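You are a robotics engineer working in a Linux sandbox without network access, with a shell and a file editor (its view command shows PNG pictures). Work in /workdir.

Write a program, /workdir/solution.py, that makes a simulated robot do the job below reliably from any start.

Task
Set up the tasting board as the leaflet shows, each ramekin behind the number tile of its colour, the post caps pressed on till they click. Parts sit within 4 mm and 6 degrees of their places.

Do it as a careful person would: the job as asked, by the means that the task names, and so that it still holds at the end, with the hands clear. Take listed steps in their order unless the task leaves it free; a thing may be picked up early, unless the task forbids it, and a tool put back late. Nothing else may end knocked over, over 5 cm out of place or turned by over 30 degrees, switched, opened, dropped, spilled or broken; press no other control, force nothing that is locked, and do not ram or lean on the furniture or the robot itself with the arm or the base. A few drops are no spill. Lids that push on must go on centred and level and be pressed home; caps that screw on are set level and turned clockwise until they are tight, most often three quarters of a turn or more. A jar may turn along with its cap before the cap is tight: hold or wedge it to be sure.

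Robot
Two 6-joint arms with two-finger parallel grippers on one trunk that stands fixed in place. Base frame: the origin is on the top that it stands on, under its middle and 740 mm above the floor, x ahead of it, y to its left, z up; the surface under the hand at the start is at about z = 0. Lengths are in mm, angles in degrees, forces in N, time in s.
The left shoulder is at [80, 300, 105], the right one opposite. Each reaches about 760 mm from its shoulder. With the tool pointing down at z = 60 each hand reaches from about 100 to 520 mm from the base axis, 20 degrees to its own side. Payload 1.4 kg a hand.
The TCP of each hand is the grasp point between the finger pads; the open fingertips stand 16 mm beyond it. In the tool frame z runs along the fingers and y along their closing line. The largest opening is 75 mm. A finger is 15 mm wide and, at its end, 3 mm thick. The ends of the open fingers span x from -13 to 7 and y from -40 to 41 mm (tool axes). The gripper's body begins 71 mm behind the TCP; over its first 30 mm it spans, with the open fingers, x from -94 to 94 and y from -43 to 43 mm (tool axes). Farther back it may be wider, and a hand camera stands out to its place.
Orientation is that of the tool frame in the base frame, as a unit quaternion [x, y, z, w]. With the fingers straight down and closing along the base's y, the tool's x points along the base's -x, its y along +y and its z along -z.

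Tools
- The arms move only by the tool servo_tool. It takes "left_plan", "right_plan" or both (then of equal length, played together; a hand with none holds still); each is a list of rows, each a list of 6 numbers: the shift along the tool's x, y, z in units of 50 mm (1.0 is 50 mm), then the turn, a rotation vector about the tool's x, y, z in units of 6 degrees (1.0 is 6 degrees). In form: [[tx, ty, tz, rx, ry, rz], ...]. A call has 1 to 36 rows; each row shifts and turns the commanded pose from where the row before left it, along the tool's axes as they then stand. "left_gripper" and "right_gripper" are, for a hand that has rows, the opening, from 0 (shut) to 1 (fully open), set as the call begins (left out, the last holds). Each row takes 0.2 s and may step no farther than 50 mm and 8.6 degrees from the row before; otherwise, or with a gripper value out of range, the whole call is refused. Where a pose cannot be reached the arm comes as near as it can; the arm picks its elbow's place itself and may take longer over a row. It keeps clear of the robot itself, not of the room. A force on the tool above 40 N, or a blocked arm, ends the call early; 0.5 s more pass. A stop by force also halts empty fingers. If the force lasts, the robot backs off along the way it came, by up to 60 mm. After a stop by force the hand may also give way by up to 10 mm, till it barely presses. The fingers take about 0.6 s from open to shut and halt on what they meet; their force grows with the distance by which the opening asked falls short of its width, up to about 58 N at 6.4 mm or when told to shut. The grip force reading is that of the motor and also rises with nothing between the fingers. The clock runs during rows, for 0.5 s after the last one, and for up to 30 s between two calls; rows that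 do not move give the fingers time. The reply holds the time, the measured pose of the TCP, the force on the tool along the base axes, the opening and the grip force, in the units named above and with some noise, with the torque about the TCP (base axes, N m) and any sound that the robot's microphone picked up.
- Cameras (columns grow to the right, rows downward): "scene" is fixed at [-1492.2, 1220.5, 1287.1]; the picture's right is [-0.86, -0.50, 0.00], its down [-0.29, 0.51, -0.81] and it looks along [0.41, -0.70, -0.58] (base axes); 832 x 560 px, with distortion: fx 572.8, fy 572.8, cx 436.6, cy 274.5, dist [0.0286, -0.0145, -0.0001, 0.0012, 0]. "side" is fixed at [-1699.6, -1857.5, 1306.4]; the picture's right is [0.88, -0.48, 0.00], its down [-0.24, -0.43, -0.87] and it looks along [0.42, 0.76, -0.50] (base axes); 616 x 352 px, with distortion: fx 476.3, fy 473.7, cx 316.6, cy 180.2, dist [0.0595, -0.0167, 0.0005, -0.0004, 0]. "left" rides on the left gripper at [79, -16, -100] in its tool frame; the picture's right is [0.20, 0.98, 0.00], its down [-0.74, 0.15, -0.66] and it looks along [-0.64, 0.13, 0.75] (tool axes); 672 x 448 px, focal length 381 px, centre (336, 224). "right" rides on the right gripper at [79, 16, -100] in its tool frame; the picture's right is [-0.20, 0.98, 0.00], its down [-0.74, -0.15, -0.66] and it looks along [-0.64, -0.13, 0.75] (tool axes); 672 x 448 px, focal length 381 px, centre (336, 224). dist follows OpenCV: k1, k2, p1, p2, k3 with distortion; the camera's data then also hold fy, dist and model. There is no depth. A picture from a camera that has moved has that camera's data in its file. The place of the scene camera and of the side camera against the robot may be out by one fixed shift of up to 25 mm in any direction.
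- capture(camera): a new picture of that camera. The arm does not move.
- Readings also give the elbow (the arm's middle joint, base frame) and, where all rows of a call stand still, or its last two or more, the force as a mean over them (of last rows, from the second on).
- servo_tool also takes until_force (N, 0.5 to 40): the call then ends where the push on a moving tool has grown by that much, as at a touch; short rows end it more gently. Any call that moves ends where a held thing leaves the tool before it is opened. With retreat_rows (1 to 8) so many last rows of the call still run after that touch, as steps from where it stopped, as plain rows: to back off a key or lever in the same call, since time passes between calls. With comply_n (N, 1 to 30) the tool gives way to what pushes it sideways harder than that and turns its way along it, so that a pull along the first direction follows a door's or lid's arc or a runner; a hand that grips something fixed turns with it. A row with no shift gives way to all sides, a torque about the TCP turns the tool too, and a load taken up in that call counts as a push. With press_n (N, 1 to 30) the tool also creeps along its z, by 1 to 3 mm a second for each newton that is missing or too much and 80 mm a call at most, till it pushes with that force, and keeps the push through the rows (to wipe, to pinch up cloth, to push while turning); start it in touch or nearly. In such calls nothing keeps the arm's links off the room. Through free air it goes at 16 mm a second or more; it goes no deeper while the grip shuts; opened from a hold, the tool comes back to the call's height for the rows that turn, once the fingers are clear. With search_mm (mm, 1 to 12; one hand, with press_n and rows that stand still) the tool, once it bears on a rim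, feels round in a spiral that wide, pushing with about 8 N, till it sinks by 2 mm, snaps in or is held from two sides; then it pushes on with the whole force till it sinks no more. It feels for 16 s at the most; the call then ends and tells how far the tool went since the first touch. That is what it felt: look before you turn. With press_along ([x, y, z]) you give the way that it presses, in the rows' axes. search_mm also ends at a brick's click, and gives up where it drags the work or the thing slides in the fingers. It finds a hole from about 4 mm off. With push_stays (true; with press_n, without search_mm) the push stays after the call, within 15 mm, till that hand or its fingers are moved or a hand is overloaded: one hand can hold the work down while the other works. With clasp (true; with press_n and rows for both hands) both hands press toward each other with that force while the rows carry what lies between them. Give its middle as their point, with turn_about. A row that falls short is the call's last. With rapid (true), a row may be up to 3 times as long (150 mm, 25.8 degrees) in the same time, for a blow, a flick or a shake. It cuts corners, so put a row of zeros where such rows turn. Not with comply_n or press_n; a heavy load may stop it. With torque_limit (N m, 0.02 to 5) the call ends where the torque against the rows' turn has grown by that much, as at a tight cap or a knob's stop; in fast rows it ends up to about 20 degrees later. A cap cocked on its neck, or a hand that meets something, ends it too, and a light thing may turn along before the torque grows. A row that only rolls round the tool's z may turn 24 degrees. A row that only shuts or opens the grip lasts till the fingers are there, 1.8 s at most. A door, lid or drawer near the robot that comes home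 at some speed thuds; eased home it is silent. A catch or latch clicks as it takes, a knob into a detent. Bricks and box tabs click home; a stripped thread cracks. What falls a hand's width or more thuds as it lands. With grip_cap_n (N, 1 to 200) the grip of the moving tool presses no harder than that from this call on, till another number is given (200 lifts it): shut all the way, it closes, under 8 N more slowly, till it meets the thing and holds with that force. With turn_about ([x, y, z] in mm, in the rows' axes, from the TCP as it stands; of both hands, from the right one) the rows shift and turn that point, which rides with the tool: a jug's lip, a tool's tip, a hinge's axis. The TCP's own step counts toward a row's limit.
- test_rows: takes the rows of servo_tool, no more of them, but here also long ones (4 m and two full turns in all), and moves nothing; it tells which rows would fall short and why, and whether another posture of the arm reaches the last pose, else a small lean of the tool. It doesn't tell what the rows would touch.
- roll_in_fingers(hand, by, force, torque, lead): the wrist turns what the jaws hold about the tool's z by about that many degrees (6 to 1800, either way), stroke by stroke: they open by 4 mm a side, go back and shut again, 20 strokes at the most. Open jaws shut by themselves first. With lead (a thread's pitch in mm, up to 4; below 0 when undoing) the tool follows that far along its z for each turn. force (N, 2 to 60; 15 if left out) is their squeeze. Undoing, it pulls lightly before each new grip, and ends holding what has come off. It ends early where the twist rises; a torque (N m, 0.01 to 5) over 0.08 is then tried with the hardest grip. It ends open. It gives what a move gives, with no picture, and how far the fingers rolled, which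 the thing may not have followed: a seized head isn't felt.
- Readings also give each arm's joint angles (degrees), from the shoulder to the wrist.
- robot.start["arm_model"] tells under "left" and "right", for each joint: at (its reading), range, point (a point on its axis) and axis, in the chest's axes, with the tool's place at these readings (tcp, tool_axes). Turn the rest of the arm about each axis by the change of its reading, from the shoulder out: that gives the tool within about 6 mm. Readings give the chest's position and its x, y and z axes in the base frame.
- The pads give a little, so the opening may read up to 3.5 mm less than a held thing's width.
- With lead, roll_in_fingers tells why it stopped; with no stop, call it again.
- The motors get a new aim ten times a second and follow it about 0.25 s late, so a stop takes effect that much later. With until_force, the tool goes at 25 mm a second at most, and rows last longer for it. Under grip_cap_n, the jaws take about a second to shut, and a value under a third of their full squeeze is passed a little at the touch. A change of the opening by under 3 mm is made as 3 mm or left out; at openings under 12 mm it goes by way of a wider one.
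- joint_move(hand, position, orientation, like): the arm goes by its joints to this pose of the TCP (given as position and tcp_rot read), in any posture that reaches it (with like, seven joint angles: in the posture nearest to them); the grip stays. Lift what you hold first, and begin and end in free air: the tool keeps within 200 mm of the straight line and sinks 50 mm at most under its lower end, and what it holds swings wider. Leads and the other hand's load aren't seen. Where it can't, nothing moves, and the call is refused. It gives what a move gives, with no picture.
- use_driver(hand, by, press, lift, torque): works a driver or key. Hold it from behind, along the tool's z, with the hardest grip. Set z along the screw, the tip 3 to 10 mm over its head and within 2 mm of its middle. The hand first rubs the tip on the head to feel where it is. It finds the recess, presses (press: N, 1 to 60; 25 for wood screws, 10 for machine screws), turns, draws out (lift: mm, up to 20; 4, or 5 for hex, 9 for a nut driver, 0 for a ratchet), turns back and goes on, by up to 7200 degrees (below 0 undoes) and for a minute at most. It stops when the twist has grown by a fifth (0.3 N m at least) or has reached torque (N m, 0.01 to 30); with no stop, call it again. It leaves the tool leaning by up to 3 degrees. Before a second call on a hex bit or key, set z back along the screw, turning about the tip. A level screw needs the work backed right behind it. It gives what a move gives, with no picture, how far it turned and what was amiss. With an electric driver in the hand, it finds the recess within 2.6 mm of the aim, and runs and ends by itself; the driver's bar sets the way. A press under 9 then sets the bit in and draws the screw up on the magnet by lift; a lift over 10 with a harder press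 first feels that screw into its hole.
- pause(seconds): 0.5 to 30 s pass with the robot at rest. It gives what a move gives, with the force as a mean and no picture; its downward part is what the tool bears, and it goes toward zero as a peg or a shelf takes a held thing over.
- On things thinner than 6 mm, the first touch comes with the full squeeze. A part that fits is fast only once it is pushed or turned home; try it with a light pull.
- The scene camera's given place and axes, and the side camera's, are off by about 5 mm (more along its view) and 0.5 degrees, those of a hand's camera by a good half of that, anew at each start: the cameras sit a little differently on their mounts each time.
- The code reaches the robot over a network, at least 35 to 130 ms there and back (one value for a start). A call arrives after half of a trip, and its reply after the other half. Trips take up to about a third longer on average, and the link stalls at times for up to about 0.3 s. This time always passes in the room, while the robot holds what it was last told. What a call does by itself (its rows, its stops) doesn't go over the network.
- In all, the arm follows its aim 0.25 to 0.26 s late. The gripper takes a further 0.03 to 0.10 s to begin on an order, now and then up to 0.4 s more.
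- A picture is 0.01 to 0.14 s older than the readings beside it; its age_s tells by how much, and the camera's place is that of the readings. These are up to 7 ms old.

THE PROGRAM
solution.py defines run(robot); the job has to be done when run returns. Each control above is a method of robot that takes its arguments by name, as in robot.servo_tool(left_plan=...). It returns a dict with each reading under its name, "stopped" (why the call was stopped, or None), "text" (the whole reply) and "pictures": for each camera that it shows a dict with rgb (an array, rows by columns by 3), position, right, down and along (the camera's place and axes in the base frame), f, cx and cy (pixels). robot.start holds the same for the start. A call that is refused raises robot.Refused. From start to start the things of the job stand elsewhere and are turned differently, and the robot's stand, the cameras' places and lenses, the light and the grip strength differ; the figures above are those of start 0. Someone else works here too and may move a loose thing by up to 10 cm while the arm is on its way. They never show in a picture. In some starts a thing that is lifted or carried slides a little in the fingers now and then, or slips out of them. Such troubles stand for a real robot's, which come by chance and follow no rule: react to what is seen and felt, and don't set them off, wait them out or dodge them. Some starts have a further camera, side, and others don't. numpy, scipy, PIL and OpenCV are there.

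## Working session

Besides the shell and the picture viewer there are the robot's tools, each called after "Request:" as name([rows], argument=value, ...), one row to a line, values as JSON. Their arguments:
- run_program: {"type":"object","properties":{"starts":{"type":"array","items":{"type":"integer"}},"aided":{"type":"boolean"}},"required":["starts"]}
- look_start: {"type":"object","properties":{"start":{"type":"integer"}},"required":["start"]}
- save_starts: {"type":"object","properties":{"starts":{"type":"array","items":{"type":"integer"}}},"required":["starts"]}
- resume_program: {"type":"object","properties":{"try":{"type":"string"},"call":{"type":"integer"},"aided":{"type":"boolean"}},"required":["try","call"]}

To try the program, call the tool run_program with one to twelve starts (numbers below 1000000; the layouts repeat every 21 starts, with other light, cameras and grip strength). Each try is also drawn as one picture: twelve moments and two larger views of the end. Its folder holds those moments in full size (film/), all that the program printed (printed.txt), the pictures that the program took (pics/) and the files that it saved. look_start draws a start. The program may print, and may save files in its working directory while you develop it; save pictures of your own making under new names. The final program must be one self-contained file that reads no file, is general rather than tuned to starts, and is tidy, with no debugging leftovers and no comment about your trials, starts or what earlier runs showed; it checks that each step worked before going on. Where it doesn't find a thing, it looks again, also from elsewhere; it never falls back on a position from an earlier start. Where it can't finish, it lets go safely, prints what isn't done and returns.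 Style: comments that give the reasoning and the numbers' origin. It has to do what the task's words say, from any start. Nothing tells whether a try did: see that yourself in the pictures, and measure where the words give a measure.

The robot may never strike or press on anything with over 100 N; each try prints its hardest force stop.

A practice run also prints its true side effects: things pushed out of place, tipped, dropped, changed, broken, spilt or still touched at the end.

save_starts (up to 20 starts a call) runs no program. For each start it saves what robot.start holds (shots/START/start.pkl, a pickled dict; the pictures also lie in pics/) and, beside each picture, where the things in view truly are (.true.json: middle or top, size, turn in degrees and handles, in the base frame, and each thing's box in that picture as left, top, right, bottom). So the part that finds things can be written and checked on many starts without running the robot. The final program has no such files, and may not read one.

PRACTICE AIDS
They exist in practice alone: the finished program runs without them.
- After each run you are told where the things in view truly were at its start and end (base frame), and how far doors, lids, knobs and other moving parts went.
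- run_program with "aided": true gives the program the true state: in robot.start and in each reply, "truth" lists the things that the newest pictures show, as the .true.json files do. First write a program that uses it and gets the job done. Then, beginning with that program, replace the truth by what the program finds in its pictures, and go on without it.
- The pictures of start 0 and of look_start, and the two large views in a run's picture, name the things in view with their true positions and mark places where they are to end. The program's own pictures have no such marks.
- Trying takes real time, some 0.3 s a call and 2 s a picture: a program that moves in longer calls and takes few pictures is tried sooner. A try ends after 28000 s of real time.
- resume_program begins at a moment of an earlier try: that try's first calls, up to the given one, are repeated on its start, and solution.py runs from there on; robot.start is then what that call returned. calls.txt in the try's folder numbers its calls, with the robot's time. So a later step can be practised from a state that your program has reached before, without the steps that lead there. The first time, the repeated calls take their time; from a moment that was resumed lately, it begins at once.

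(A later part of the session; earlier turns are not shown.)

```bash
cd /workdir && cat src/e_world.py
```

```text
from d_sight import *
from b_arm import Arm
from copy import copy
from scipy.spatial import KDTree


# ---------------------------------------------------------------- knowing where everything is

# The leaflet's print and a ramekin's lip have lines close together, which are easily mixed up.
TRUST = {"leaflet": 0.02, "ramekin": 0.3}


def doubt(shift, tilt, spin, lift=None):
    """Covariance of a pose from standard deviations: sideways and upward in mm, turns in degrees."""
    return np.diag(np.square([shift, shift, shift if lift is None else lift, tilt * DEG, tilt * DEG, spin * DEG]))


def carried(spread, T):
    """A covariance as it is seen from the pose T."""
    return adjoint(inv(T)) @ spread @ adjoint(inv(T)).T


class Thing:
    """Something with a pose T relative to its parent (None for the table), refined by the filter."""

    def __init__(self, kind, T, parent=None):
        self.kind, self.T, self.parent, self.shape = kind, T, parent, SHAPES.get(kind)
        self.slots, self.colour, self.lost, self.fallen, self.gauged = None, None, False, False, False
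        self.seat, self.misses = None, 0  # its final place once it is there; looks in a row that missed it

    def line(self):
        """The thing itself and all that it rests on or hangs from."""
        return [self] + (self.parent.line() if isinstance(self.parent, Thing) else [])


class Hand:
    """The true pose of a tool: its joint readings plus errors that the filter learns. Each joint
    has an offset, a sag per N m of load, some backlash, and a remainder that changes as it moves;
    and the arm's foot, its parent, may sit a little shifted and tilted."""

    kind = "hand"
    SIGMAS = np.array([[0.6, 1.2, 1.5, 3.0, 1.6, 2.2], [0.08] * 6, [0.1] * 6, [0.08] * 6]) * DEG

    def __init__(self, world, arm):
        self.world, self.arm, self.name, self.chain = world, arm, arm.hand, arm.chain
        self.q, self.play, self.width = arm.q.copy(), np.zeros(6), arm.width
        self.now = self.factors(self.q)
        self.slots = world.grow(np.diag(self.SIGMAS.ravel() ** 2))
        world.errors[self.slots[12:18]] = -0.1 * DEG  # a link lags behind its motor
        foot = adjoint(pose(self.chain.base))
        self.parent = world.add(Thing("foot", np.eye(4)), foot @ doubt(12, 0.9, 0.1, 7) @ foot.T)

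    def factors(self, q):
        load = self.chain.weight(q) - [0, 5, 5, 0, 0, 0]  # the usual load is part of the offset
        return np.array([np.ones(6), load, self.play, np.ones(6)])

    def error(self, factors):
        return (self.world.errors[self.slots].reshape(4, 6) * factors).sum(0)

    def true(self):
        return self.q + self.error(self.now)

    def readings(self, path):
        """What the joints will read as they truly go through path."""
        out, at, play = [], self.true(), self.play
        for q in path:
            factors = self.factors(q - self.error(self.now))
            play = factors[2] = np.where(np.abs(q - at) > 0.02 * DEG, np.sign(q - at), play)
            out.append(np.where(np.abs(q - at) > 1e-6, q - self.error(factors), out[-1] if out else self.q))
            at = q
        return out

    def room(self, q):
        return self.chain.room(q - self.error(self.now))

    def fk(self, q):
        return self.parent.T @ self.chain.fk(q)

    def ik(self, T):
        return self.chain.ik(inv(self.parent.T) @ T)


class Eye:
    """A camera where it was for one picture: its hand as it then stood, and its mount."""

    kind = "eye"
    T = property(lambda self: self.camera.T)

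    def __init__(self, hand, remainder):
        self.camera, self.slots, self.parent = hand.camera, hand.camera.slots, copy(hand)
        self.parent.slots = np.append(hand.slots[:18], remainder)


class World:
    """One Kalman filter over both arms' errors, both cameras' mounts and the poses of all things."""

    def __init__(self, arms, start):
        self.P, self.errors, self.things, self.hands = np.zeros((0, 0)), np.zeros(0), [], {}
        self.rng = np.random.default_rng(1)
        self.turf = []  # the corners of things where they were found
        self.remainders = [self.grow(np.zeros((6, 6))) for _ in range(24)]  # of the latest views
        for name, arm in arms.items():
            hand = self.hands[name] = Hand(self, arm)
            mount = inv(arm.chain.fk(arm.q)) @ View(start["pictures"][name], name).told
            hand.camera = self.add(Thing("camera", mount, hand), doubt(2.0, 0.25, 0.25, 3.2))
            # Whatever the errors are, the fingertips lie within some millimetres of their reading.
            self.measure(None, hand, arm.chain.fk(arm.q), np.diag([4.0 ** -2] * 3 + [0] * 3))

    def grow(self, spread):
        n, k = len(self.P), len(spread)
        self.P = np.block([[self.P, np.zeros((n, k))], [np.zeros((k, n)), spread]])
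        self.errors = np.append(self.errors, np.zeros(k))
        return np.arange(n, n + k)

    def add(self, thing, spread):
        thing.slots = self.grow(spread)
        self.things.append(thing)
        return thing

    def reset(self, thing, spread):
        self.P[thing.slots], self.P[:, thing.slots] = 0, 0
        self.loosen(thing, spread)

    def loosen(self, thing, spread):
        self.P[np.ix_(thing.slots, thing.slots)] += spread

    def save(self):
        return self.P.copy(), self.errors.copy(), [(t, t.T) for t in self.things]

    def restore(self, saved):
        self.P, self.errors = saved[0].copy(), saved[1].copy()
        for thing, T in saved[2]:
            thing.T = T

    def all(self, kind):
        return [t for t in self.things if t.kind == kind]

    def where(self, thing):
        if thing is None:
            return np.eye(4)
        return thing.fk(thing.true()) if thing.kind == "hand" else self.where(thing.parent) @ thing.T

    def sensitivity(self, thing):
        """How the thing moves about the base's origin with each of the filter's unknowns."""
        if thing is None:
            return np.zeros((6, len(self.P)))
        S = self.sensitivity(thing.parent)
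        if thing.kind == "hand":
            screws = adjoint(thing.parent.T) @ thing.chain.screws(thing.true())
            S[:, thing.slots] = np.tile(screws, 4) * thing.now.ravel()
        else:
            S[:, thing.slots] = adjoint(self.where(thing))
        return S

    def between(self, frame, thing):
        """The thing's pose in that frame, and how it moves, in its own axes, with the unknowns."""
        T = self.where(thing)
        return inv(self.where(frame)) @ T, adjoint(inv(T)) @ (self.sensitivity(thing) - self.sensitivity(frame))

    def attach(self, thing, parent):
        """From now on the thing moves with that parent; where it is, and how surely, stays."""
        thing.T, H = self.between(parent, thing)
        thing.parent = parent
        self.P[thing.slots] = H @ self.P
        self.P[:, thing.slots] = self.P @ H.T

    def measure(self, frame, thing, T, information, pull=np.zeros(6)):
        """Takes in that the thing was found at T in that frame."""
        total = np.zeros(len(self.P))
        for _ in range(3):
            expected, H = self.between(frame, thing)
            gain = self.P @ H.T @ np.linalg.inv(information @ H @ self.P @ H.T + np.eye(6))
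            change = gain @ (information @ (offset(expected, T) + H @ total) + pull) - total
            self.errors += change
            for other in self.things:
                other.T = other.T @ twist(change[other.slots])
            total += change
            if np.abs(change).max() < 0.3:
                break
        self.P -= gain @ information @ (H @ self.P)
        self.P = (self.P + self.P.T) / 2

    def moved(self, hand, q):
        """New joint readings: backlash follows the motion, and the remainder is partly forgotten."""
        step = q - hand.q
        hand.play = (hand.play + step / (0.15 * DEG)).clip(-1, 1)
        keep = np.exp(-np.abs(step) / (8 * DEG) - np.abs(step).max() / (30 * DEG) - 0.02)
        slots = hand.slots[18:]
        self.errors[slots] *= keep
        self.P[slots] *= keep[:, None]
        self.P[:, slots] *= keep
        self.P[slots, slots] += (1 - keep ** 2) * Hand.SIGMAS[3] ** 2
        hand.q, hand.now = q.copy(), hand.factors(q)

    def placed(self, without=()):
        return [(t, t.shape, self.where(t)) for t in self.things
                if t.shape and t not in without and not any(u.lost for u in t.line())]

    def load(self, hand):
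        return next((t for t in self.things if t.shape and t.parent is hand), None)

    def other(self, hand):
        return next(h for h in self.hands.values() if h is not hand)

    def body(self, hand, q=None, width=None):
        """The shapes of a hand and its arm, at true joint angles q; the upper arm comes last."""
        q = hand.true() if q is None else q
        T, half = hand.fk(q), (hand.width if width is None else width) / 2
        return ([(hand, shapes[side], T @ pose(np.multiply.outer(half, [0, side, 0]))) for shapes in (FINGERS, SLIDES) for side in (-1, 1)]
                + [(hand, PALM, T), (hand.camera, CAMERA, T @ hand.camera.T)]
                + [(hand.parent, shape, hand.parent.T @ U) for shape, U in zip(LINKS, hand.chain.links(q))][::-1])

    def register(self, view):
        """Gives a new view a place of its own in the filter, so that it can be used later on."""
        hand = self.hands[view.hand]
        own, now = self.remainders.pop(0), hand.slots[18:]
        self.remainders.append(own)
        self.errors[own], self.P[own] = self.errors[now], self.P[now]
        self.P[:, own] = self.P[:, now]
        view.eye = Eye(hand, own)
        back = inv(self.where(view.eye))
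        view.hands = [(owner, shape, back @ T) for h in self.hands.values() for owner, shape, T in self.body(h)
                      if owner not in (hand.camera, hand.parent)]
        return view

    def shake(self, view):
        """Allows that the arm was bent by half a degree more at each joint when it took the view."""
        slots = np.append(view.eye.parent.slots[18:], self.hands[view.hand].slots[18:])
        self.P[np.ix_(slots, slots)] += np.tile(np.eye(6), (2, 2)) * (0.5 * DEG) ** 2

    def see_fingers(self, view):
        """The fingers show where the camera really sits on its hand."""
        hand = self.hands[view.hand]
        both = Shape([Piece(p.corners + [0, side * hand.width / 2, 0]) for side in (-1, 1) for p in FINGERS[side].pieces])
        T, H = self.between(hand.camera, hand)
        others = Solids([item for item in view.hands if item[1] in SLIDES.values()])
        match = Match(view, both, T, H @ self.P @ H.T + doubt(0.3, 0.1, 0.1), others).run(self.rng)
        if match.share > 0.5:
            self.measure(hand.camera, hand, match.T, match.information / 2, match.pull / 2)
        return match

    def expect(self, view, thing, spread=0):
        """Readies a search for the thing in the view, where and as widely as the filter expects it."""
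        T, H = self.between(view.eye, thing)
        back = inv(self.where(view.eye))
        others = Solids([(owner, shape, back @ U) for owner, shape, U in self.placed([thing])] + view.hands)
        return Match(view, thing.shape, T, H @ self.P @ H.T + spread, others)

    def accept(self, thing, match):
        trust = TRUST.get(thing.kind, 1)
        self.measure(match.view.eye, thing, match.T, trust * match.information, trust * match.pull)

    def confirm(self, thing, views, most=5):
        """Fits the thing in the views that show most of it. Returns the marks found and sought."""
        counts = [self.expect(view, thing).count for view in views]
        found = sought = 0
        for k in np.argsort(counts)[::-1][:most]:
            match = self.expect(views[k], thing).run(self.rng)
            if match.count >= 20:
                found, sought = found + match.found, sought + match.sought
                if match.share > 0.5 and match.surprise < 25:
                    self.accept(thing, match)
        return found, sought

    def unexplained(self, view):
        """A copy of the view without the edges of the things whose places are known."""
        marks = [view.place(m.T, m.points, m.directions) for m in (self.expect(view, t) for t, _, _ in self.placed())]
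        uv, normal = (np.vstack([[-99, -99]] + [m[k] for m in marks]) for k in (0, 1))
        gap, k = KDTree(uv).query(view.points)
        keep, rest = (gap > 3) | (np.abs(((view.points - uv[k]) * normal[k]).sum(1)) > 1.3), copy(view)
        rest.points, rest.angles, rest.pixels, rest.cache = view.points[keep], view.angles[keep], view.pixels[keep], {}
        return rest

    def resting(self, shape, T, mm):
        """In which poses the shape touches the table or a thing, give or take some mm. What seems to
        be right on the leaflet is printed there."""
        leaflet = self.all("leaflet")
        ground, sheet = Solids(self.placed(leaflet)), Solids([(t, t.shape, t.T) for t in leaflet])
        ground.bar([[0, 0, 1, 0]])
        middles = T[:, :3] @ np.append(shape.centre, 1)
        return (np.abs(ground.gaps(shape, T, mm) + 2) < mm) & ((sheet.gap(middles) > 10) | (middles[:, 2] < 28)).all(0)

    def rate(self, shape, views, T, shifts, reach):
        """How well the views together bear out each of the poses with each of the shifts."""
        score, worth = 0, 1
        for view in views:
            back = inv(self.where(view.eye))
            more = view.evidence(shape, back @ T, shifts @ back[:3, :3].T, reach)
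            score, worth = score + more[0], worth + more[1]
        return (score / np.sqrt(worth)[:, None]).astype(np.float16)  # there may be 40 million of them

    def sweep(self, shape, views, low, high, yaws, rests=(np.eye(4),), count=4):
        """The likeliest poses of a shape anywhere between the corners low and high, turned anyhow
        within yaws: a coarse grid first, then ever finer tries round the best. If it has several
        ways to rest, it may also lie at any slant and height between them."""
        step, taken, fallen, arm = 8, Solids(self.placed()), len(rests) > 1, shape.radius
        spin = np.arange(*yaws, min(0.4, 1.4 * step / arm)) if yaws[1] > yaws[0] else np.array(yaws[:1])
        blocks = np.stack(np.meshgrid(*[np.arange(a + 28, b + 32, 8 * step) for a, b in zip(low, high)], [0]), -1)
        T = (pose(blocks.reshape(-1, 1, 1, 3), turn(2, spin[:, None])) @ rests).reshape(-1, 4, 4)
        shifts = np.stack(np.meshgrid(*[np.arange(-3.5, 4) * step] * 2, [0]), -1).reshape(-1, 3)
        arms = np.linalg.norm((shape.corners - shape.centre)[:, None] * (1 - np.eye(3)), axis=2).max(0)
        about, freedom = pose(shape.centre), np.array([1, 1, fallen, fallen, fallen, len(spin) > 1]) / [1, 1, 1, *arms]
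        for reach, keep, apart in [(12, 96, 12), (7, 56, 7)] + [(5, 40, 7)] * fallen + [(4, count, 1.2 * min(25, arm))]:
            score = np.vstack([self.rate(shape, views, batch, shifts, reach) for batch in batches(T, 20000)])
            top = np.argsort(-score.max(1))[:20000]
            best = np.argsort(-score[top].ravel())[:20000]
            T = shifted(T[top[best // len(shifts)]], shifts[best % len(shifts)])
            middles = T[:, :3] @ np.append(shape.centre, 1)
            spots = np.hstack([middles, 0.7 * arm * T[:, :3, :3].reshape(-1, 9)])
            peaks, free = [], (taken.gap(middles) > -4 * fallen).all(0) & (self.resting(shape, T, 2 * reach) if fallen else True)
            while free.any() and len(peaks) < keep * (1 + fallen):
                peaks.append(free.argmax())
                free &= np.linalg.norm(spots - spots[peaks[-1]], axis=1) > apart
            found, jitter = T[peaks], twist(self.rng.standard_normal((40 + 60 * fallen, 6)) * freedom * reach / 3)
            T, shifts = (found[:, None] @ about @ jitter @ inv(about)).reshape(-1, 4, 4), np.zeros((1, 3))
        return list(found)

    def choose(self, thing, places, spread, views):
        """Tries the thing at each of the places, give or take spread (in level axes), and leaves it
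        at the one that the views bear out best. Returns the marks found and sought there."""
        before, results = self.save(), []
        for T in places:
            self.restore(before)
            thing.T = T
            self.reset(thing, carried(spread, pose(R=T[:3, :3])))
            found, sought = self.confirm(thing, views)
            results.append((found - 0.42 * sought, found, sought, self.save()))
        best = max(results, key=lambda result: result[0])
        self.restore(best[3])
        return best[1:3]
```

```bash
cd /workdir && cat src/f_plan.py
```

```text
from e_world import *
from scipy.sparse.csgraph import shortest_path


# ---------------------------------------------------------------- planning

def raised(T, by):
    return shifted(T, np.multiply.outer(by, [0, 0, 1.0]))


class Space:
    """The room that one arm has among the things, the robot's own body and the other arm."""

    LEVER = np.array([500, 500, 400, 260, 190, 100])  # about how far a radian of each joint moves the hand

    def __init__(self, world, hand, without=(), other=True, fence=True, extra=(), postures=()):
        self.world, self.hand, self.load = world, hand, world.load(hand)
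        placed = world.placed([self.load, *without]) + list(extra)
        feet = [(None, FOOT, h.parent.T @ pose(h.chain.base)) for h in world.hands.values()]
        self.robot, self.solids = (Solids(more + feet + [(None, TRUNK, np.eye(4))]) for more in ([], placed))
        self.solids.bar([[0, 0, 1, 0]])
        self.solids.bar(Solids([(t, t.shape, t.T) for t in world.all("leaflet") if t.lost]).planes)
        if other:  # the robot would swerve by itself if its arms came much nearer
            self.solids.bar(Solids(world.body(world.other(hand))).planes, 18)
        for q in postures:  # where the other arm is about to go
            self.solids.bar(Solids(world.body(world.other(hand), q)).planes, 22)
        if fence:  # away from the job's things, the neighbours' may stand; their jars are 75 mm tall
            turf = np.vstack(world.turf + [apply(T, FOOT.corners) for _, _, T in feet])[:, :2]
            self.solids.bar([[[-x, -y, 0, 45 - d], [0, 0, 1, -90]] for x, y, d in ConvexHull(turf).equations])

    def clearance(self, Q, width=None, reach=20, solids=None):
        """Millimetres to spare in each posture. The fingers may come 3 mm nearer than the rest."""
        parts = self.world.body(self.hand, Q, width)[:-1]
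        if self.load and width is None:
            parts.append((self.load, self.load.shape, self.hand.fk(Q) @ self.load.T))
        spare = [3 * (shape not in FINGERS.values()) for _, shape, _ in parts]
        return np.min([(solids or self.solids).gaps(shape, T, reach + 3) - s for (_, shape, T), s in zip(parts, spare)], 0)

    def route(self, goal, height=0):
        """Postures to pass on the way to the goal, keeping 14 mm from everything except near the
        two ends, and by preference above that height. None if there is no way."""
        hand, rng = self.hand, self.world.rng
        ends = np.array([hand.true(), goal])
        tools, tight = hand.fk(ends), self.clearance(ends)
        inward = unit((hand.chain.base - tools[:, :3, 3]) * [1, 1, 0])

        def open_way(Q, margin):
            far = np.abs((Q[:, None] - ends) * self.LEVER).max(2)
            return self.clearance(Q, reach=margin) >= np.minimum(margin, (tight - 1 + 0.2 * far).min(1))

        nodes, verdicts = ends, {}
        for margin, count, scatter in ((14, 50, 1), (14, 150, 2), (8, 200, 2), (4, 300, 3), (min(3, tight.min() - 2), 200, 2)):
            more = [hand.ik(raised(tools, z)) for z in (15, 35, 70, 120)] + [ends - [0, a * DEG, 0, 0, 0, 0] for a in (5, 10, 20)]
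            more += [hand.ik(shifted(raised(tools, z), inward * d)) for z in (35, 100) for d in (70, 140, 220)]
            share = (rng.uniform(-0.2, 1.2, (count, 1)) + rng.normal(0, 0.25 * (scatter - 1), (count, 6))).clip(0, 1)
            noise = rng.standard_normal((count, 6)) * [3, 6, 8, 8, 4, 4] * scatter - [0, 10, 0, 0, 0, 0]
            more = np.vstack(more + [ends[0] + share * (ends[1] - ends[0]) + noise * DEG])
            more = more[hand.room(more) > 4]
            nodes = np.vstack([nodes, more[open_way(more, margin) & (hand.fk(more)[:, 2, 2] < -0.3)]])
            at = hand.fk(nodes)[:, :3, 3]
            low = (height - np.minimum.outer(at[:, 2], at[:, 2])).clip(0, None)
            height = min(150, height + 80)  # if no way is found so low, it is sought higher up
            cost = (30 + np.linalg.norm((nodes[:, None] - nodes) * self.LEVER, axis=2)
                    + low / 30 * np.linalg.norm(at[:, None, :2] - at[:, :2], axis=2))
            verdicts = {edge: True for edge, good in verdicts.items() if good}
            for _ in range(70):
                back, path = shortest_path(cost, "D", indices=1, return_predecessors=True)[1], [0]
                while path[-1] > 1 or len(path) == 1:
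                    path.append(back[path[-1]])
                if path[-1] < 0:
                    break
                for i, j in zip(path, path[1:]):
                    if (i, j) not in verdicts:
                        steps = int(np.linalg.norm((nodes[i] - nodes[j]) * self.LEVER) / 8) + 2
                        verdicts[i, j] = open_way(np.linspace(nodes[i], nodes[j], steps), margin).all()
                    if not verdicts[i, j]:  # other long legs from these two are likely to be barred as well
                        cost[[i, j]] *= 1.05
                        cost[:, [i, j]] *= 1.05
                        cost[i, j] = cost[j, i] = 0
                        break
                else:
                    return nodes[path[1:]]
        return None

    def fingers(self):
        """The hand's fingers in the frame of its camera."""
        back = inv(self.world.where(self.hand.camera))
        return Solids([(None, shape, back @ T) for _, shape, T in self.world.body(self.hand)[:4]])

    def vantages(self, target, near, far, floor, count=1500):
        """Random free postures in which the camera has the target in the part of its picture that
        the fingers leave open. The tool is no lower than the floor; the present posture comes first."""
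        hand, rng = self.hand, self.world.rng
        self.solids.bar(self.robot.planes, 18)  # nearer than that, the robot may hold the arm back
        bearing = np.arctan2(*(target - hand.chain.base)[1::-1]) + rng.uniform(-1.6, 1.6, count)
        R = pointing(bearing, rng.uniform(-20, 55, count) * DEG, rng.normal(0, 0.25, count))
        ray = unit(rng.uniform([-0.6, -0.4, 1], [0.6, 0.2, 1], (count, 3))) * rng.uniform(near, far, (count, 1))
        keep = ~self.fingers().hide(np.zeros(3), ray, 9)
        Q = hand.ik(pose(target - (R @ apply(hand.camera.T, ray)[..., None])[..., 0], R)[keep])
        Q = Q[(hand.room(Q) > 5) & (hand.fk(Q)[:, 2, 3] > floor)]
        return np.vstack([hand.true(), Q[self.clearance(Q) > 14]])


class Grip:
    """A way to hold a part: the fingers close level across that width, on the point at that height
    and shift from its middle, with the tool tipped by pitch towards the bearing."""

    def __init__(self, width, height, bearing, pitch, shift=0, force=60):
        self.width, self.force, self.name = width, force, (width, bearing, pitch, shift)
        self.opening = width + 15 if width else 3
        # The pads' last 16 mm do the holding, so the point lies 8 mm beyond the TCP.
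        self.tool = pose([shift, 0, height], pointing(bearing * DEG, pitch * DEG)) @ pose([0, 0, -8])
        # A slight pitch shows the camera most; a grip off the middle lets a long part droop.
        self.cost, self.low = 0.04 * abs(pitch - 12) + 0.015 * abs(shift), False


# The fingertips reach up to 9.6 mm below the point that they hold, which sets the heights.
GRIPS = {"ramekin": [Grip(52.7, 22, 0, p) for p in range(0, 56, 6)],
         "post": [Grip(20, 42, 0, p) for p in range(0, 56, 6)],
         "rail": [Grip(24, 11.5, 0, p, x) for p in range(-12, 43, 6) for x in range(-100, 101, 25)],
         "cap": [Grip(20.6, 11.8, 0, p) for p in range(-20, 46, 5)],
         # Held hard by its edges, a spoon's bowl would creep round until it lay flat between the pads.
         "spoon": [Grip(width, z, b + half, p, 0, force) for width, z, b, most, force in ((24, 114, 90, 60, 20), (8, 87, 0, 70, 60))
                   for half in (0, 180) for p in range(0, most + 1, 5)],
         "tile": [Grip(40, 26, 90, p) for p in range(0, 46, 5)]}
# In how many turns about its upright axis a part looks the same; 0 for round ones.
TURNS = {"ramekin": 0, "post": 4, "rail": 2, "cap": 0, "spoon": 1, "tile": 2}
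# Of a part on its side: how high its axis lies, and where it can be held, as width, distance from
# its middle towards its top, and bearing (0 to close across the axis, 90 to close along it).
LYING = {"ramekin": (26.7, [(52.7, 2, 0), (34, 0, 90)]), "post": (9.9, [(20, -16, 0), (20, 0, 0), (20, 12, 0)]),
         "cap": (10.3, [(20.6, 2.9, 0), (20.6, -2.4, 0), (17.8, 0, 90)]), "tile": (2.9, [(40, 6, 0), (36, 0, 90)]),
         "spoon": (4, [(8, -50, 0), (8, -28, 0), (8, -8, 0), (24, 48, 0)]), "rail": (12, [(11.6, 0, 90)])}


def laid(part, T):
    """The pose in which a part lies level along x, with its middle at the origin and the same side
    up as in the pose T."""
    side = np.arctan2(-T[2, 1], -T[2, 0])
    if TURNS[part.kind] > 1:
        faces = np.radians([90, -90, 0, 180][:TURNS[part.kind]])
        side = faces[np.cos(faces - side).argmax()]
    return pose(R=turn(1, np.pi / 2) @ turn(2, -side)) @ pose([0, 0, -part.shape.centre[2]])


def rescues(part, T):
    """Grips for a part that has fallen to the pose T. In the low ones, the fingertips go only as
    far past it as they can where it lies flat."""
    half, holds = LYING[part.kind]
    grips = []
    for pitch in range(-90, 91, 9):
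        tips = 7.6 * np.cos(pitch * DEG) + 5.8 * abs(np.sin(pitch * DEG))
        for height in {0, max(0, tips + 0.5 - half)}:
            for width, shift, bearing in holds:
                for grip in (Grip(width, height, bearing + half_turn, pitch, shift) for half_turn in (0, 180)):
                    grip.tool, grip.opening = inv(laid(part, T)) @ grip.tool, width + 10
                    grip.cost, grip.low = grip.cost + 0.4 * height, bool(height)
                    grips.append(grip)
    pads = np.array([grip.tool @ pose([0, grip.width / 2, 0]) for grip in grips])
    return [grip for grip, gap in zip(grips, part.shape.solid.gaps(FINGERS[1], pads, 1)) if gap > -1]


def backed(tool, top):
    """Where the fingertips have come off a part with that top, going up and back along their pads."""
    way = [0, 0, 1] - tool[..., :3, 2] - tool[..., :3, 1] * tool[..., 2, 1:2]
    return shifted(tool, way / way[..., 2:].clip(1, 2) * np.maximum(top + 28 - tool[..., 2, 3:], 20))


def stances(space, part, T, rise, grips, brush=False):
    """For each grip, how awkward it is to hold the part at the pose T, to lift it by rise and to
    come and go with open fingers, and the tool's pose for it; the cost is inf where it can't be done.
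    With brush the hand may at need graze the part's neighbours, as the soft arm gives way."""
    hand, turns = space.hand, TURNS[part.kind] or 24
    tools = T @ pose(R=turn(2, np.arange(turns)[:, None] * 2 * np.pi / turns)) @ [grip.tool for grip in grips]
    away = backed(tools, apply(T, part.shape.corners)[:, 2].max())
    down = raised(tools, [4 * grip.low for grip in grips])  # there the fingertips are meant to touch
    Q = hand.ik(np.array([down, (tools + away) / 2, away, raised(tools, rise / 2), raised(tools, rise)]))
    room, gap = hand.room(Q).min(0), np.full(tools.shape[:2], 8.0)
    able = (room > 5) & (tools[..., 2, 2] < -0.32)
    openings = np.broadcast_to([grip.opening for grip in grips], able.shape)
    for q in Q:
        gap[able] = np.minimum(gap[able], space.clearance(q[able], openings[able], 8))
        able &= gap > 1 - 4.5 * brush
    # An unbent wrist keeps its joints apart in what they do, and the hand out of the way.
    bent = 0.3 * np.abs(Q[0, ..., 5]) + np.abs(Q[0, ..., 4] - np.pi / 2)
    bent += 2 * (50 * DEG - Q[4, ..., 2] - hand.chain.bend).clip(0, None)  # a stretched arm is hard to steer
    bent[able] += 0.3 * (22 - space.clearance(Q[0][able], openings[able], 22, space.robot)).clip(0, None)  # it may be held back
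    cost = np.where(able, 0.1 * (14 - room).clip(0, None) + 0.3 * (8 - gap) + 4 * (1 - gap).clip(0, None) + bent, np.inf)
    return cost.min(0) + [grip.cost / 2 for grip in grips], tools[cost.argmin(0), np.arange(len(grips))]
```

```bash
cd /workdir && cat src/g_scout.py
```

```text
from f_plan import *
from scipy.optimize import linear_sum_assignment


# ---------------------------------------------------------------- moving about and looking

class Trouble(Exception):
    """A step did not go as planned."""


class Scout:
    """Moves the arms through free air and keeps the world's picture up to date."""

    # Where things are looked for: as far as the arms reach over the table.
    REGION = np.array([[80, -550], [750, 580]])
    # The share of its outline that a thing must show to count as found; small round ones fit more easily.
    SURE = {"board": 0.6, "leaflet": 0.5, "ramekin": 0.6, "cap": 0.85, "rail": 0.81, "tile stand": 0.76, "spoon": 0.55}

    def __init__(self, robot):
        self.robot = robot
        self.world = World({name: Arm(robot, name, self.hear) for name in HANDS}, robot.start)
        self.hands = list(self.world.hands.values())
        self.views, self.clicked = [], False

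    def hear(self, reply):
        """Takes in a reply's sounds and both arms' readings."""
        self.clicked |= any(sound in reply["text"].partition("heard:")[2] for sound in ("click", "snap"))
        for hand in self.hands:
            hand.arm.read(reply)
            hand.width = hand.arm.width
            self.world.moved(hand, hand.arm.q)

    def play(self, hand, action, *args, **more):
        """Runs one of the arm's actions."""
        hand.arm.stopped = None
        try:
            getattr(hand.arm, action)(*args, **more)
        except self.robot.Refused as refusal:
            hand.arm.stopped = str(refusal)
        if hand.arm.stopped and hand.arm.stopped != "out of reach":
            raise Trouble(f"the {hand.name} arm stopped: {hand.arm.stopped}")

    def move(self, hand, path, **more):
        """Takes the true joint angles through path."""
        if not (hand.room(np.array(path)) > 0).all():
            raise Trouble(f"the {hand.name} arm can't reach")
        self.play(hand, "follow", hand.readings(path), **more)

    def slide(self, hand, tool, **more):
        """Takes the tool to that pose along a straight line."""
        start = self.world.where(hand)
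        step = offset(start, tool)
        count = int(np.linalg.norm(step[:3]) / 15) + 1
        self.move(hand, [hand.ik(start @ twist(step * (k + 1) / count)) for k in range(count)], **more)

    def travel(self, hand, goal, height=0, also=(), opening=None):
        """Goes round whatever is in the way, and sets the fingers to the opening. The other arm
        makes room if it has to, also for the further postures in also."""
        world, other = self.world, self.world.other(hand)
        wanted = np.array([goal, *also])
        if not (hand.room(wanted) > 0).all():
            raise Trouble(f"the {hand.name} arm can't reach")
        with_other, without = (Space(world, hand, other=k, fence=False).clearance(wanted, opening) for k in (True, False))
        crowded = with_other < without.clip(None, 10)
        path = None if crowded.any() else Space(world, hand).route(goal, height)
        if path is None and not world.load(other):
            alone = Space(world, hand, other=False).route(goal, height)
            if alone is not None:
                self.make_room(other, np.vstack([np.linspace(a, b, 4) for a, b in zip([hand.true(), *alone], alone)] + [wanted]))
                path = Space(world, hand).route(goal, height)
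        if path is None:
            raise Trouble(f"the {hand.name} arm finds no way")
        self.move(hand, np.repeat(path, 2, 0)[:-1])  # a short rest at each corner, so that it isn't cut
        if opening and abs(hand.width - opening) > 2:
            self.play(hand, "grip", opening)

    def make_room(self, hand, postures=()):
        """Draws an arm back over its own foot, clear of the other arm in all those postures."""
        world = self.world
        space, side = Space(world, hand, postures=postures), np.sign(hand.chain.base[1])
        Q = np.array([hand.ik(pose(hand.chain.base + turn(2, side * a * DEG) @ [r, 0, z], pointing(side * a * DEG, 18 * DEG)))
                      for a in (0, -20, 15, -40, 30, 50, 65) for r in (240, 195) for z in (190, 160)])
        spare = np.where(hand.room(Q) > 4, space.clearance(Q).clip(None, 13), -99)
        for k in np.argsort(-spare, kind="stable")[:4]:
            path = Space(world, hand).route(Q[k], 150) if spare[k] > -4 else None
            if path is not None:
                return self.move(hand, np.repeat(path, 2, 0)[:-1])
        raise Trouble(f"the {hand.name} arm can't make room")

    def snap(self, hand):
        return self.world.register(View(self.robot.capture(camera=hand.name)["pictures"][hand.name], hand.name))

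    def look(self, hand):
        """Takes a picture and fits all that it shows, large things first, as they tell where the
        camera is. Returns each thing's match."""
        world, view = self.world, self.snap(hand)
        for old in self.views[:-2]:
            old.cache.clear()
        self.views = self.views[-19:] + [view]
        back = inv(world.where(view.eye))
        near = []
        for thing, shape, T in world.placed(world.all("leaflet")):
            centre = apply(back @ T, shape.centre)
            if -shape.radius < centre[2] < 420 + shape.radius and np.hypot(*centre[:2]) < centre[2] + 1.5 * shape.radius:
                size = world.expect(view, thing).sought
                if size > 8:
                    near.append((size * (0.1 if thing.line()[-1].parent else TRUST.get(thing.kind, 1)), thing))
        near = [thing for _, thing in sorted(near, key=lambda item: -item[0])]
        for thing in near:  # nothing is known for good, least of all what has play in its seat
            world.reset(thing, PLAY[thing.kind]) if thing.seat else world.loosen(thing, 1e-4 * self.slack(thing))
        before, tries = world.save(), []
        for shaken in (False, True):  # if things aren't where they should be, it may be the camera that isn't
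            if shaken:
                world.restore(before)
                world.shake(view)
            matches = {thing: self.track(view, thing) for thing in near}
            odd = sum(m.sought > 30 and (m.strayed or not m.good) for m in matches.values())
            tries.append((sum(m.found for m in matches.values()) - 15 * odd - 20 * shaken, matches, world.save()))
            if not odd:
                break
        _, matches, after = max(tries, key=lambda item: item[0])
        world.restore(after)
        for thing, match in matches.items():
            if match.sought > 20:
                thing.misses = 0 if match.good else thing.misses + (match.share < 0.45)
        return matches

    def slack(self, thing):
        """How far a thing may have gone unnoticed: slid in the fingers, shaken in its seat or nudged."""
        if isinstance(thing.parent, Hand):
            return carried(np.diag(np.square([3, 0.2, 3, 0.01, 0.1, 0.01])), thing.T)
        spin = thing.kind not in ("ramekin", "cap") or thing.T[2, 2] < 0.9
        shaken = doubt(0.8, 2, 3 if thing.kind == "spoon" else spin, 0.8)
        return carried(shaken if thing.parent else doubt(4, 0.05, 2 * spin, 0.05), pose(R=thing.T[:3, :3]))

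    def track(self, view, thing):
        """Fits a thing where it is expected, or else near there."""
        world, held = self.world, isinstance(thing.parent, Hand)
        match, strayed = world.expect(view, thing).run(world.rng), False
        if match.sought > 12 and (match.share < 0.7 or match.surprise > 12):
            wide = world.expect(view, thing, self.slack(thing)).run(world.rng)
            better = wide.found > match.found + 0.12 * wide.sought + 3 or match.surprise > 20
            if better and wide.share > 0.62 and wide.surprise < 20 and wide.found > (15 if held else 25):
                world.loosen(thing, self.slack(thing))
                match, strayed = wide, True
        match.strayed = strayed
        match.good = match.share > 0.5 and match.found > 10 and match.surprise < 25
        if match.good:
            world.accept(thing, match)
        return match

    def peer(self, target, worth, near, far, hands, floor=0, postures=()):
        """Looks at the target from the posture that is worth most. worth(camera, visible) rates a
        camera pose, where visible(points) tells which of them it would show."""
        world, choices = self.world, []
        for hand in hands:
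            space = Space(world, hand, postures=postures)
            Q = space.vantages(target, near, far, floor)[:80]
            solids, own = Solids(world.placed() + world.body(world.other(hand))), space.fingers()
            for q, camera in zip(Q, hand.fk(Q) @ hand.camera.T):
                def visible(points):
                    X = apply(inv(camera), points)
                    seen = self.views[-1].inside(self.views[-1].project(X), 20) & (X[:, 2] > 60)
                    seen[seen] = ~(own.hide(np.zeros(3), X[seen], 4) | solids.hide(camera[:3, 3], points[seen], -0.7))
                    return seen
                way = np.linalg.norm((q - hand.true()) * Space.LEVER)
                choices.append((worth(camera, visible) * (1 - way / 8000), hand, q))
        for value, hand, q in sorted(choices, key=lambda choice: -choice[0])[:3]:
            path = Space(world, hand).route(q, 150) if value > 0 else None
            if path is not None:
                self.move(hand, np.repeat(path, 2, 0)[:-1])
                return self.look(hand)
        return None

    def idle(self):
        return [hand for hand in self.hands if not self.world.load(hand)]

    def unseen(self, points, views):
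        """Which of the points none of the views shows from near enough."""
        solids, left = Solids(self.world.placed()), np.ones(len(points), bool)
        for view in views:
            camera = self.world.where(view.eye)
            X = apply(inv(camera), points)
            left &= ~(view.inside(view.project(X), 25) & (X[:, 2] > 60) & (X[:, 2] < 420)
                      & ~Solids(view.hands).hide(np.zeros(3), X, 6) & ~solids.hide(camera[:3, 3], points, 0))
        return left

    def locate(self, thing, views, region, yaws, rests, sure):
        """Searches the views for a thing, along with what it holds, in each of the ways it may rest."""
        world, own = self.world, thing.shape
        thing.lost = True
        views = [world.unexplained(view) for view in views] if len(rests) > 1 else views
        held = [Piece(apply(world.between(thing, t)[0], p.corners), p.smooth) for t in world.things if thing in t.line()[1:]
                for p in (STEM if t.kind == "spoon" else t.shape).pieces]
        thing.shape = Shape(own.pieces + held, own.rims) if held else own
        before, round_ = world.save(), thing.kind in ("ramekin", "cap") and len(rests) == 1
        places = world.sweep(thing.shape, views, *region, [0, 0] if round_ else yaws, rests)
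        if thing.kind == "rail" and len(rests) > 1:  # a coarse search hardly tells which of its sides is up
            places = [T @ pose(own.centre, turn(0, roll - np.arctan2(T[2, 1], T[2, 2]))) @ pose(-own.centre)
                      for T in places for roll in np.radians([-45, 0, 45, 90])]
        spread = doubt(4, 0.05, 2 * (not round_), 0.1) if len(rests) == 1 else doubt(3, 5, 5)
        found, sought = world.choose(thing, places, spread, views) if places else (0, 0)
        thing.shape, guess = own, thing.T
        thing.lost = found < max(60 if thing.kind == "rail" else 25, sure * sought)  # a short piece of rail fits any line
        if thing.lost:
            world.restore(before)
        else:
            world.turf.append(apply(thing.T, own.corners))
        return guess, found / max(sought, 25)

    def find(self, thing, views, region, yaws, rests=(np.eye(4),), looks=8):
        """Locates a thing, and looks from elsewhere for as long as it isn't sure of it."""
        grid = np.stack(np.meshgrid(*[np.arange(a, b, 25) for a, b in region.T], [8, 28]), -1).reshape(-1, 3)
        grid = grid[Solids(self.world.placed([thing])).gap(grid).min(0) > 0]
        views, thing.lost = list(views), True
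        for attempt in range(looks + 1):
            sure = self.SURE.get(thing.kind, 0.68) - 0.014 * attempt  # the more is seen, the likelier the best fit is it
            guess, share = self.locate(thing, views[-4 * (len(rests) > 1):], region, yaws, rests, sure) if views else (None, 0)
            if not thing.lost:
                return views
            points = grid[self.unseen(grid, views)]
            if share > 0.5 and (attempt % 2 == 0 or not len(points)):
                points = apply(guess, thing.shape.skin[1][:, :3]) + [0, 0, 2]
            elif not len(points):
                points = np.vstack([grid, [*region.mean(0), 55]])
            about = self.world.rng.choice(points) if views else points.mean(0)
            if attempt < looks:
                self.show(points, points[np.linalg.norm(points - about, axis=1) < 130].mean(0), views)
        raise Trouble(f"the {thing.kind} can't be found")

    def fresh(self, camera, target, views):
        """How new the camera's direction onto the target is, from 0 to 1."""
        ways = [unit(self.world.where(view.eye)[:3, 3] - target) for view in views]
        return min([1] + [np.linalg.norm(unit(camera[:3, 3] - target) - way) for way in ways])

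    def show(self, points, target, views):
        """Adds a view of the target that shows many of the points from near by."""
        def worth(camera, visible):
            nearness = 1 / np.linalg.norm(points - camera[:3, 3], axis=1).clip(250, None) ** 2
            return min(0.4, 0.05 + self.fresh(camera, target, views)) * (visible(points) @ nearness)

        # What hasn't been found yet may stand anywhere, so the hand stays above the tallest thing.
        if self.peer(target, worth, 200, 400, self.idle(), 160) is not None:
            views.append(self.views[-1])

    def inspect(self, thing, looks=2, enough=0.6):
        """Looks at a thing from near by, and from other sides till that share of its outline has
        been seen. Returns the largest share and the views."""
        world, best, views = self.world, 0, []
        points = apply(world.where(thing), thing.shape.surface)
        points = points[world.rng.permutation(len(points))[:40]]
        middle = points.mean(0)

        def worth(camera, visible):
            return self.fresh(camera, middle, views) * visible(points).mean() / max(200, np.linalg.norm(camera[:3, 3] - middle))

        for _ in range(looks):
            matches = self.peer(middle, worth, 150, 330, self.idle()) if best < enough else None
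            if matches is not None:
                views.append(self.views[-1])
                best = max([best] + [m.found / max(m.sought, 20) for t, m in matches.items() if t is thing])
        return best, views

    def gauge(self, spoon):
        """Measures how a spoon is turned about its stem. That shows to a degree from above or from
        half the side, and hardly at all from the front. A surprise calls for a second look."""
        world, views = self.world, []

        def worth(camera, visible):
            ray = apply(inv(bowl), camera[:3, 3])
            side, top, front = np.abs(unit(ray))
            clear = visible(apply(bowl, 1.2 * OVAL[::4])).mean() ** 3 * self.fresh(camera, bowl[:3, 3], views)
            return clear * (side * min(1, 3 * front) + 0.5 * top ** 2) / max(190, np.linalg.norm(ray))

        for _ in range(3):
            before, bowl = spoon.T, world.where(spoon) @ BOWL
            world.loosen(spoon, doubt(0, 0.3, 4))
            if self.peer(bowl[:3, 3], worth, 140, 330, self.idle()) is not None:
                views.append(self.views[-1])
                spins = [spoon.T @ flat(0, 0, 0, a * DEG) for a in range(0, 360, 20)]
                found, sought = world.choose(spoon, spins, carried(doubt(0.3, 0.7, 7, 0.3), pose(R=before[:3, :3].T)), views)
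                if found > max(20, 0.6 * sought) and abs(offset(before, spoon.T)[5]) < 10 * DEG:
                    break
        spoon.gauged = True

    def survey(self):
        """Looks the table over from high up and finds all the things of the job."""
        world, views = self.world, []
        for hand in self.hands:
            world.see_fingers(world.register(View(self.robot.start["pictures"][hand.name], hand.name)))
        for hand in self.hands:  # straight up above all that is on the table; that high, the tool has to tip
            T = world.where(hand)
            out = turn(2, np.arctan2(*(T[:3, 3] - hand.chain.base)[1::-1]))
            self.slide(hand, pose([*T[:2, 3], 165], out @ turn(1, -8 * DEG) @ out.T @ T[:3, :3]))
            self.move(hand, [hand.ik(pose(hand.chain.base + [240, 0, 195], pointing(0, 15 * DEG)))])
            self.play(hand, "grip", 3)
        for hand in self.hands:
            side = np.sign(hand.chain.base[1])
            for x, y, z, yaw, pitch in SURVEY:
                self.move(hand, [hand.chain.ik(pose([x, side * y, z], pointing(side * yaw * DEG, pitch * DEG))) + hand.error(hand.now)])
                views.append(self.snap(hand))
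            world.see_fingers(views[-3])
        self.views = views[:]
        self.take_stock(views)

    def take_stock(self, views):
        world = self.world
        # The board ties the two arms together. Until it has, each arm's views are searched apart.
        facing = np.radians([-135, -45])  # its slots are towards the robot
        self.board = world.add(Thing("board", np.eye(4)), doubt(25, 0.05, 4, 0.1))
        self.board.lost = True
        places = [T for name in HANDS for T in world.sweep(self.board.shape, [v for v in views if v.hand == name],
                                                           (200, -300), (650, 300), facing, count=2)]
        found, sought = world.choose(self.board, places, doubt(25, 0.05, 4, 0.1), views)
        self.board.lost = False
        if found < 0.55 * sought:
            views = self.find(self.board, [], self.REGION, facing)
        world.turf.append(apply(self.board.T, self.board.shape.corners))
        world.confirm(self.board, views, len(views))
        behind = apply(self.board.T, [0, 100, 0])[:2] + [[-60, -110], [60, 110]]
        leaflet = world.add(Thing("leaflet", self.board.T @ pose([0, 72, 0])), doubt(10, 0.05, 3, 0.1))
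        views = self.find(leaflet, views, behind, heading(self.board.T) + np.radians([-15, 15]))
        for kind in ("rail", "tile stand", "post stand", "spoon stand") + ("ramekin",) * 4 + ("cap",) * 2:
            thing = world.add(Thing(kind, np.eye(4)), doubt(4, 0.05, 2, 0.1))
            for seat in SEATS.get(kind.removesuffix(" stand"), []) * kind.endswith(" stand"):
                world.add(Thing(kind.split()[0], seat, thing), doubt(0.4, 3 if kind == "spoon stand" else 0.7, 1.5, 0.2))
            views = self.find(thing, views, self.REGION, [-np.pi, 0])
        for spoon in world.all("spoon"):
            world.choose(spoon, [spoon.T @ flat(0, 0, 0, a * DEG) for a in range(0, 360, 45)], doubt(0.4, 3, 15, 0.2), views)
        for kind in ("ramekin", "tile"):
            self.tell_colours(world.all(kind), views)
        self.white = np.median(np.vstack([self.tints(t, views, TOPS["ramekin"]) for t in world.all("ramekin")]), 0)

    def pixels(self, thing, views, points):
        """The logarithms of red, green and blue wherever the views show those points of a thing."""
        world, pixels = self.world, np.zeros((0, 3))
        for view in views:
            back = inv(world.where(view.eye))
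            T = back @ world.where(thing)
            X = apply(T, points[~thing.shape.solid.hide(inv(T)[:3, 3], points, -0.5)])
            X = X[view.inside(view.project(X)) & (X[:, 2] > 30)]
            others = Solids([(owner, shape, back @ U) for owner, shape, U in world.placed([thing])] + view.hands)
            u, v = view.project(X[~others.hide(np.zeros(3), X, 2)]).round().astype(int).T
            pixels = np.vstack([pixels, np.log(view.rgb[v, u] + 8.0)])
        return pixels

    def tints(self, thing, views, points=None):
        """How much greener and bluer than red (log ratios) those points are, by default its sides."""
        if points is None:
            points = thing.shape.pieces[-1].skin(3)
            points = points[(points[:, 2] > 12) & (points[:, 2] < 30)]
        pixels = self.pixels(thing, views, points)
        return pixels[:, 1:] - pixels[:, :1]

    def topness(self, part, views, points):
        """How much those points of a part look like its top, from about -1 to 1. On a tile, the digit
        makes them differ from each other. In a ramekin they are far paler than its glaze."""
        pixels = self.pixels(part, views, points)
        if len(pixels) < 8:
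            return None
        if part.kind == "tile":
            return 5 * pixels.std(0).max()
        glaze = GLAZES[part.colour]
        return 1 - 3 * np.median((self.tints(part, views, points) - self.white) @ glaze) / (glaze @ glaze)

    def tell_ends(self, part):
        """A fallen tile or ramekin has much the same outline either way up, so its colours have to
        tell. They must be seen squarely, as the glaze mirrors the table at a slant."""
        world, tile, views = self.world, part.kind == "tile", []
        flip = pose([0, 0, 2 * part.shape.centre[2]], turn(1, np.pi))
        T, ends = world.where(part), [TOPS[part.kind], apply(flip, TOPS[part.kind])]
        middle = apply(T, part.shape.centre)

        def square(camera):
            return abs(unit(camera[:3, 3] - middle) @ T[:3, 2 - tile])

        def worth(camera, visible):
            shown = [visible(apply(T, end)).mean() for end in ends]
            clear = (min(shown) if tile else max(shown)) * self.fresh(camera, middle, views)
            return clear * min(0.8, square(camera)) ** 2 / max(200, np.linalg.norm(camera[:3, 3] - middle))

        for enough in (0.5, 0.35, 0):
            if self.peer(middle, worth, 140, 330, self.idle()) is not None:
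                views.append(self.views[-1])
            top, foot = (self.topness(part, [v for v in views if square(world.where(v.eye)) > enough], end) for end in ends)
            lead = 0 if tile and None in (top, foot) else (top or 0) - (foot or 0)
            if abs(lead) > enough:
                break
        if lead < 0:
            part.seat = None
            world.attach(part, None)
            world.choose(part, [part.T @ flip], doubt(1, 2, 2), views)

    def tell_colours(self, things, views):
        """Gives each of four things the column of its colour. Taking off the mean of the four
        takes off the camera's colour cast."""
        for thing in things:
            if len(self.tints(thing, views)) < 30:
                views = views + self.inspect(thing)[1]
        tints = np.array([np.median(self.tints(thing, views), 0) for thing in things])
        unlike = (((tints - tints.mean(0))[:, None] - (TINTS - TINTS.mean(0))) ** 2).sum(2)
        for k, column in zip(*linear_sum_assignment(unlike)):
            things[k].colour = int(column)


# How far a part may have wobbled in its seat on the board since it was last seen.
PLAY = {"ramekin": doubt(0.3, 0.1, 0, 0.05), "post": doubt(0.1, 0.5, 0.5, 0.05), "rail": doubt(0.7, 0.05, 0.2, 0.05),
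        "cap": doubt(0.7, 0.3, 0, 0.05), "spoon": doubt(0.2, 0.7, 1, 0.05), "tile": doubt(0.2, 1, 0.3, 0.05)}
# The left tool's place, bearing and pitch for a first look at the table; the right one mirrors them.
SURVEY = ((300, 200, 200, -35, 22), (300, 120, 190, -5, 15), (230, 130, 170, -75, 5),
          (205, 260, 170, -15, 10), (250, 380, 180, 30, 12), (290, 310, 200, 0, 22))
# Points on a ramekin's opening, and on the upper half of the digit that a tile has on both faces.
TOPS = {"ramekin": np.vstack([ring(r, 16) for r in (9, 17)]) + [0, 0, 34.2],
        "tile": np.array([[x, y, z] for x in range(-4, 5, 2) for y in (-2.8, 2.8) for z in range(25, 32, 2)])}
# The leaflet has red with tile 1 on the left, then yellow with 2, green with 3 and blue with 4.
TINTS = np.array([[-1.1, -1.2], [-0.3, -1.3], [0.2, -0.3], [0.1, 0.6]])
# The same colours against white where they are seen squarely.
GLAZES = np.array([[-1.4, -1.5], [-0.2, -1.5], [0.6, 0.05], [0.3, 0.9]])
```

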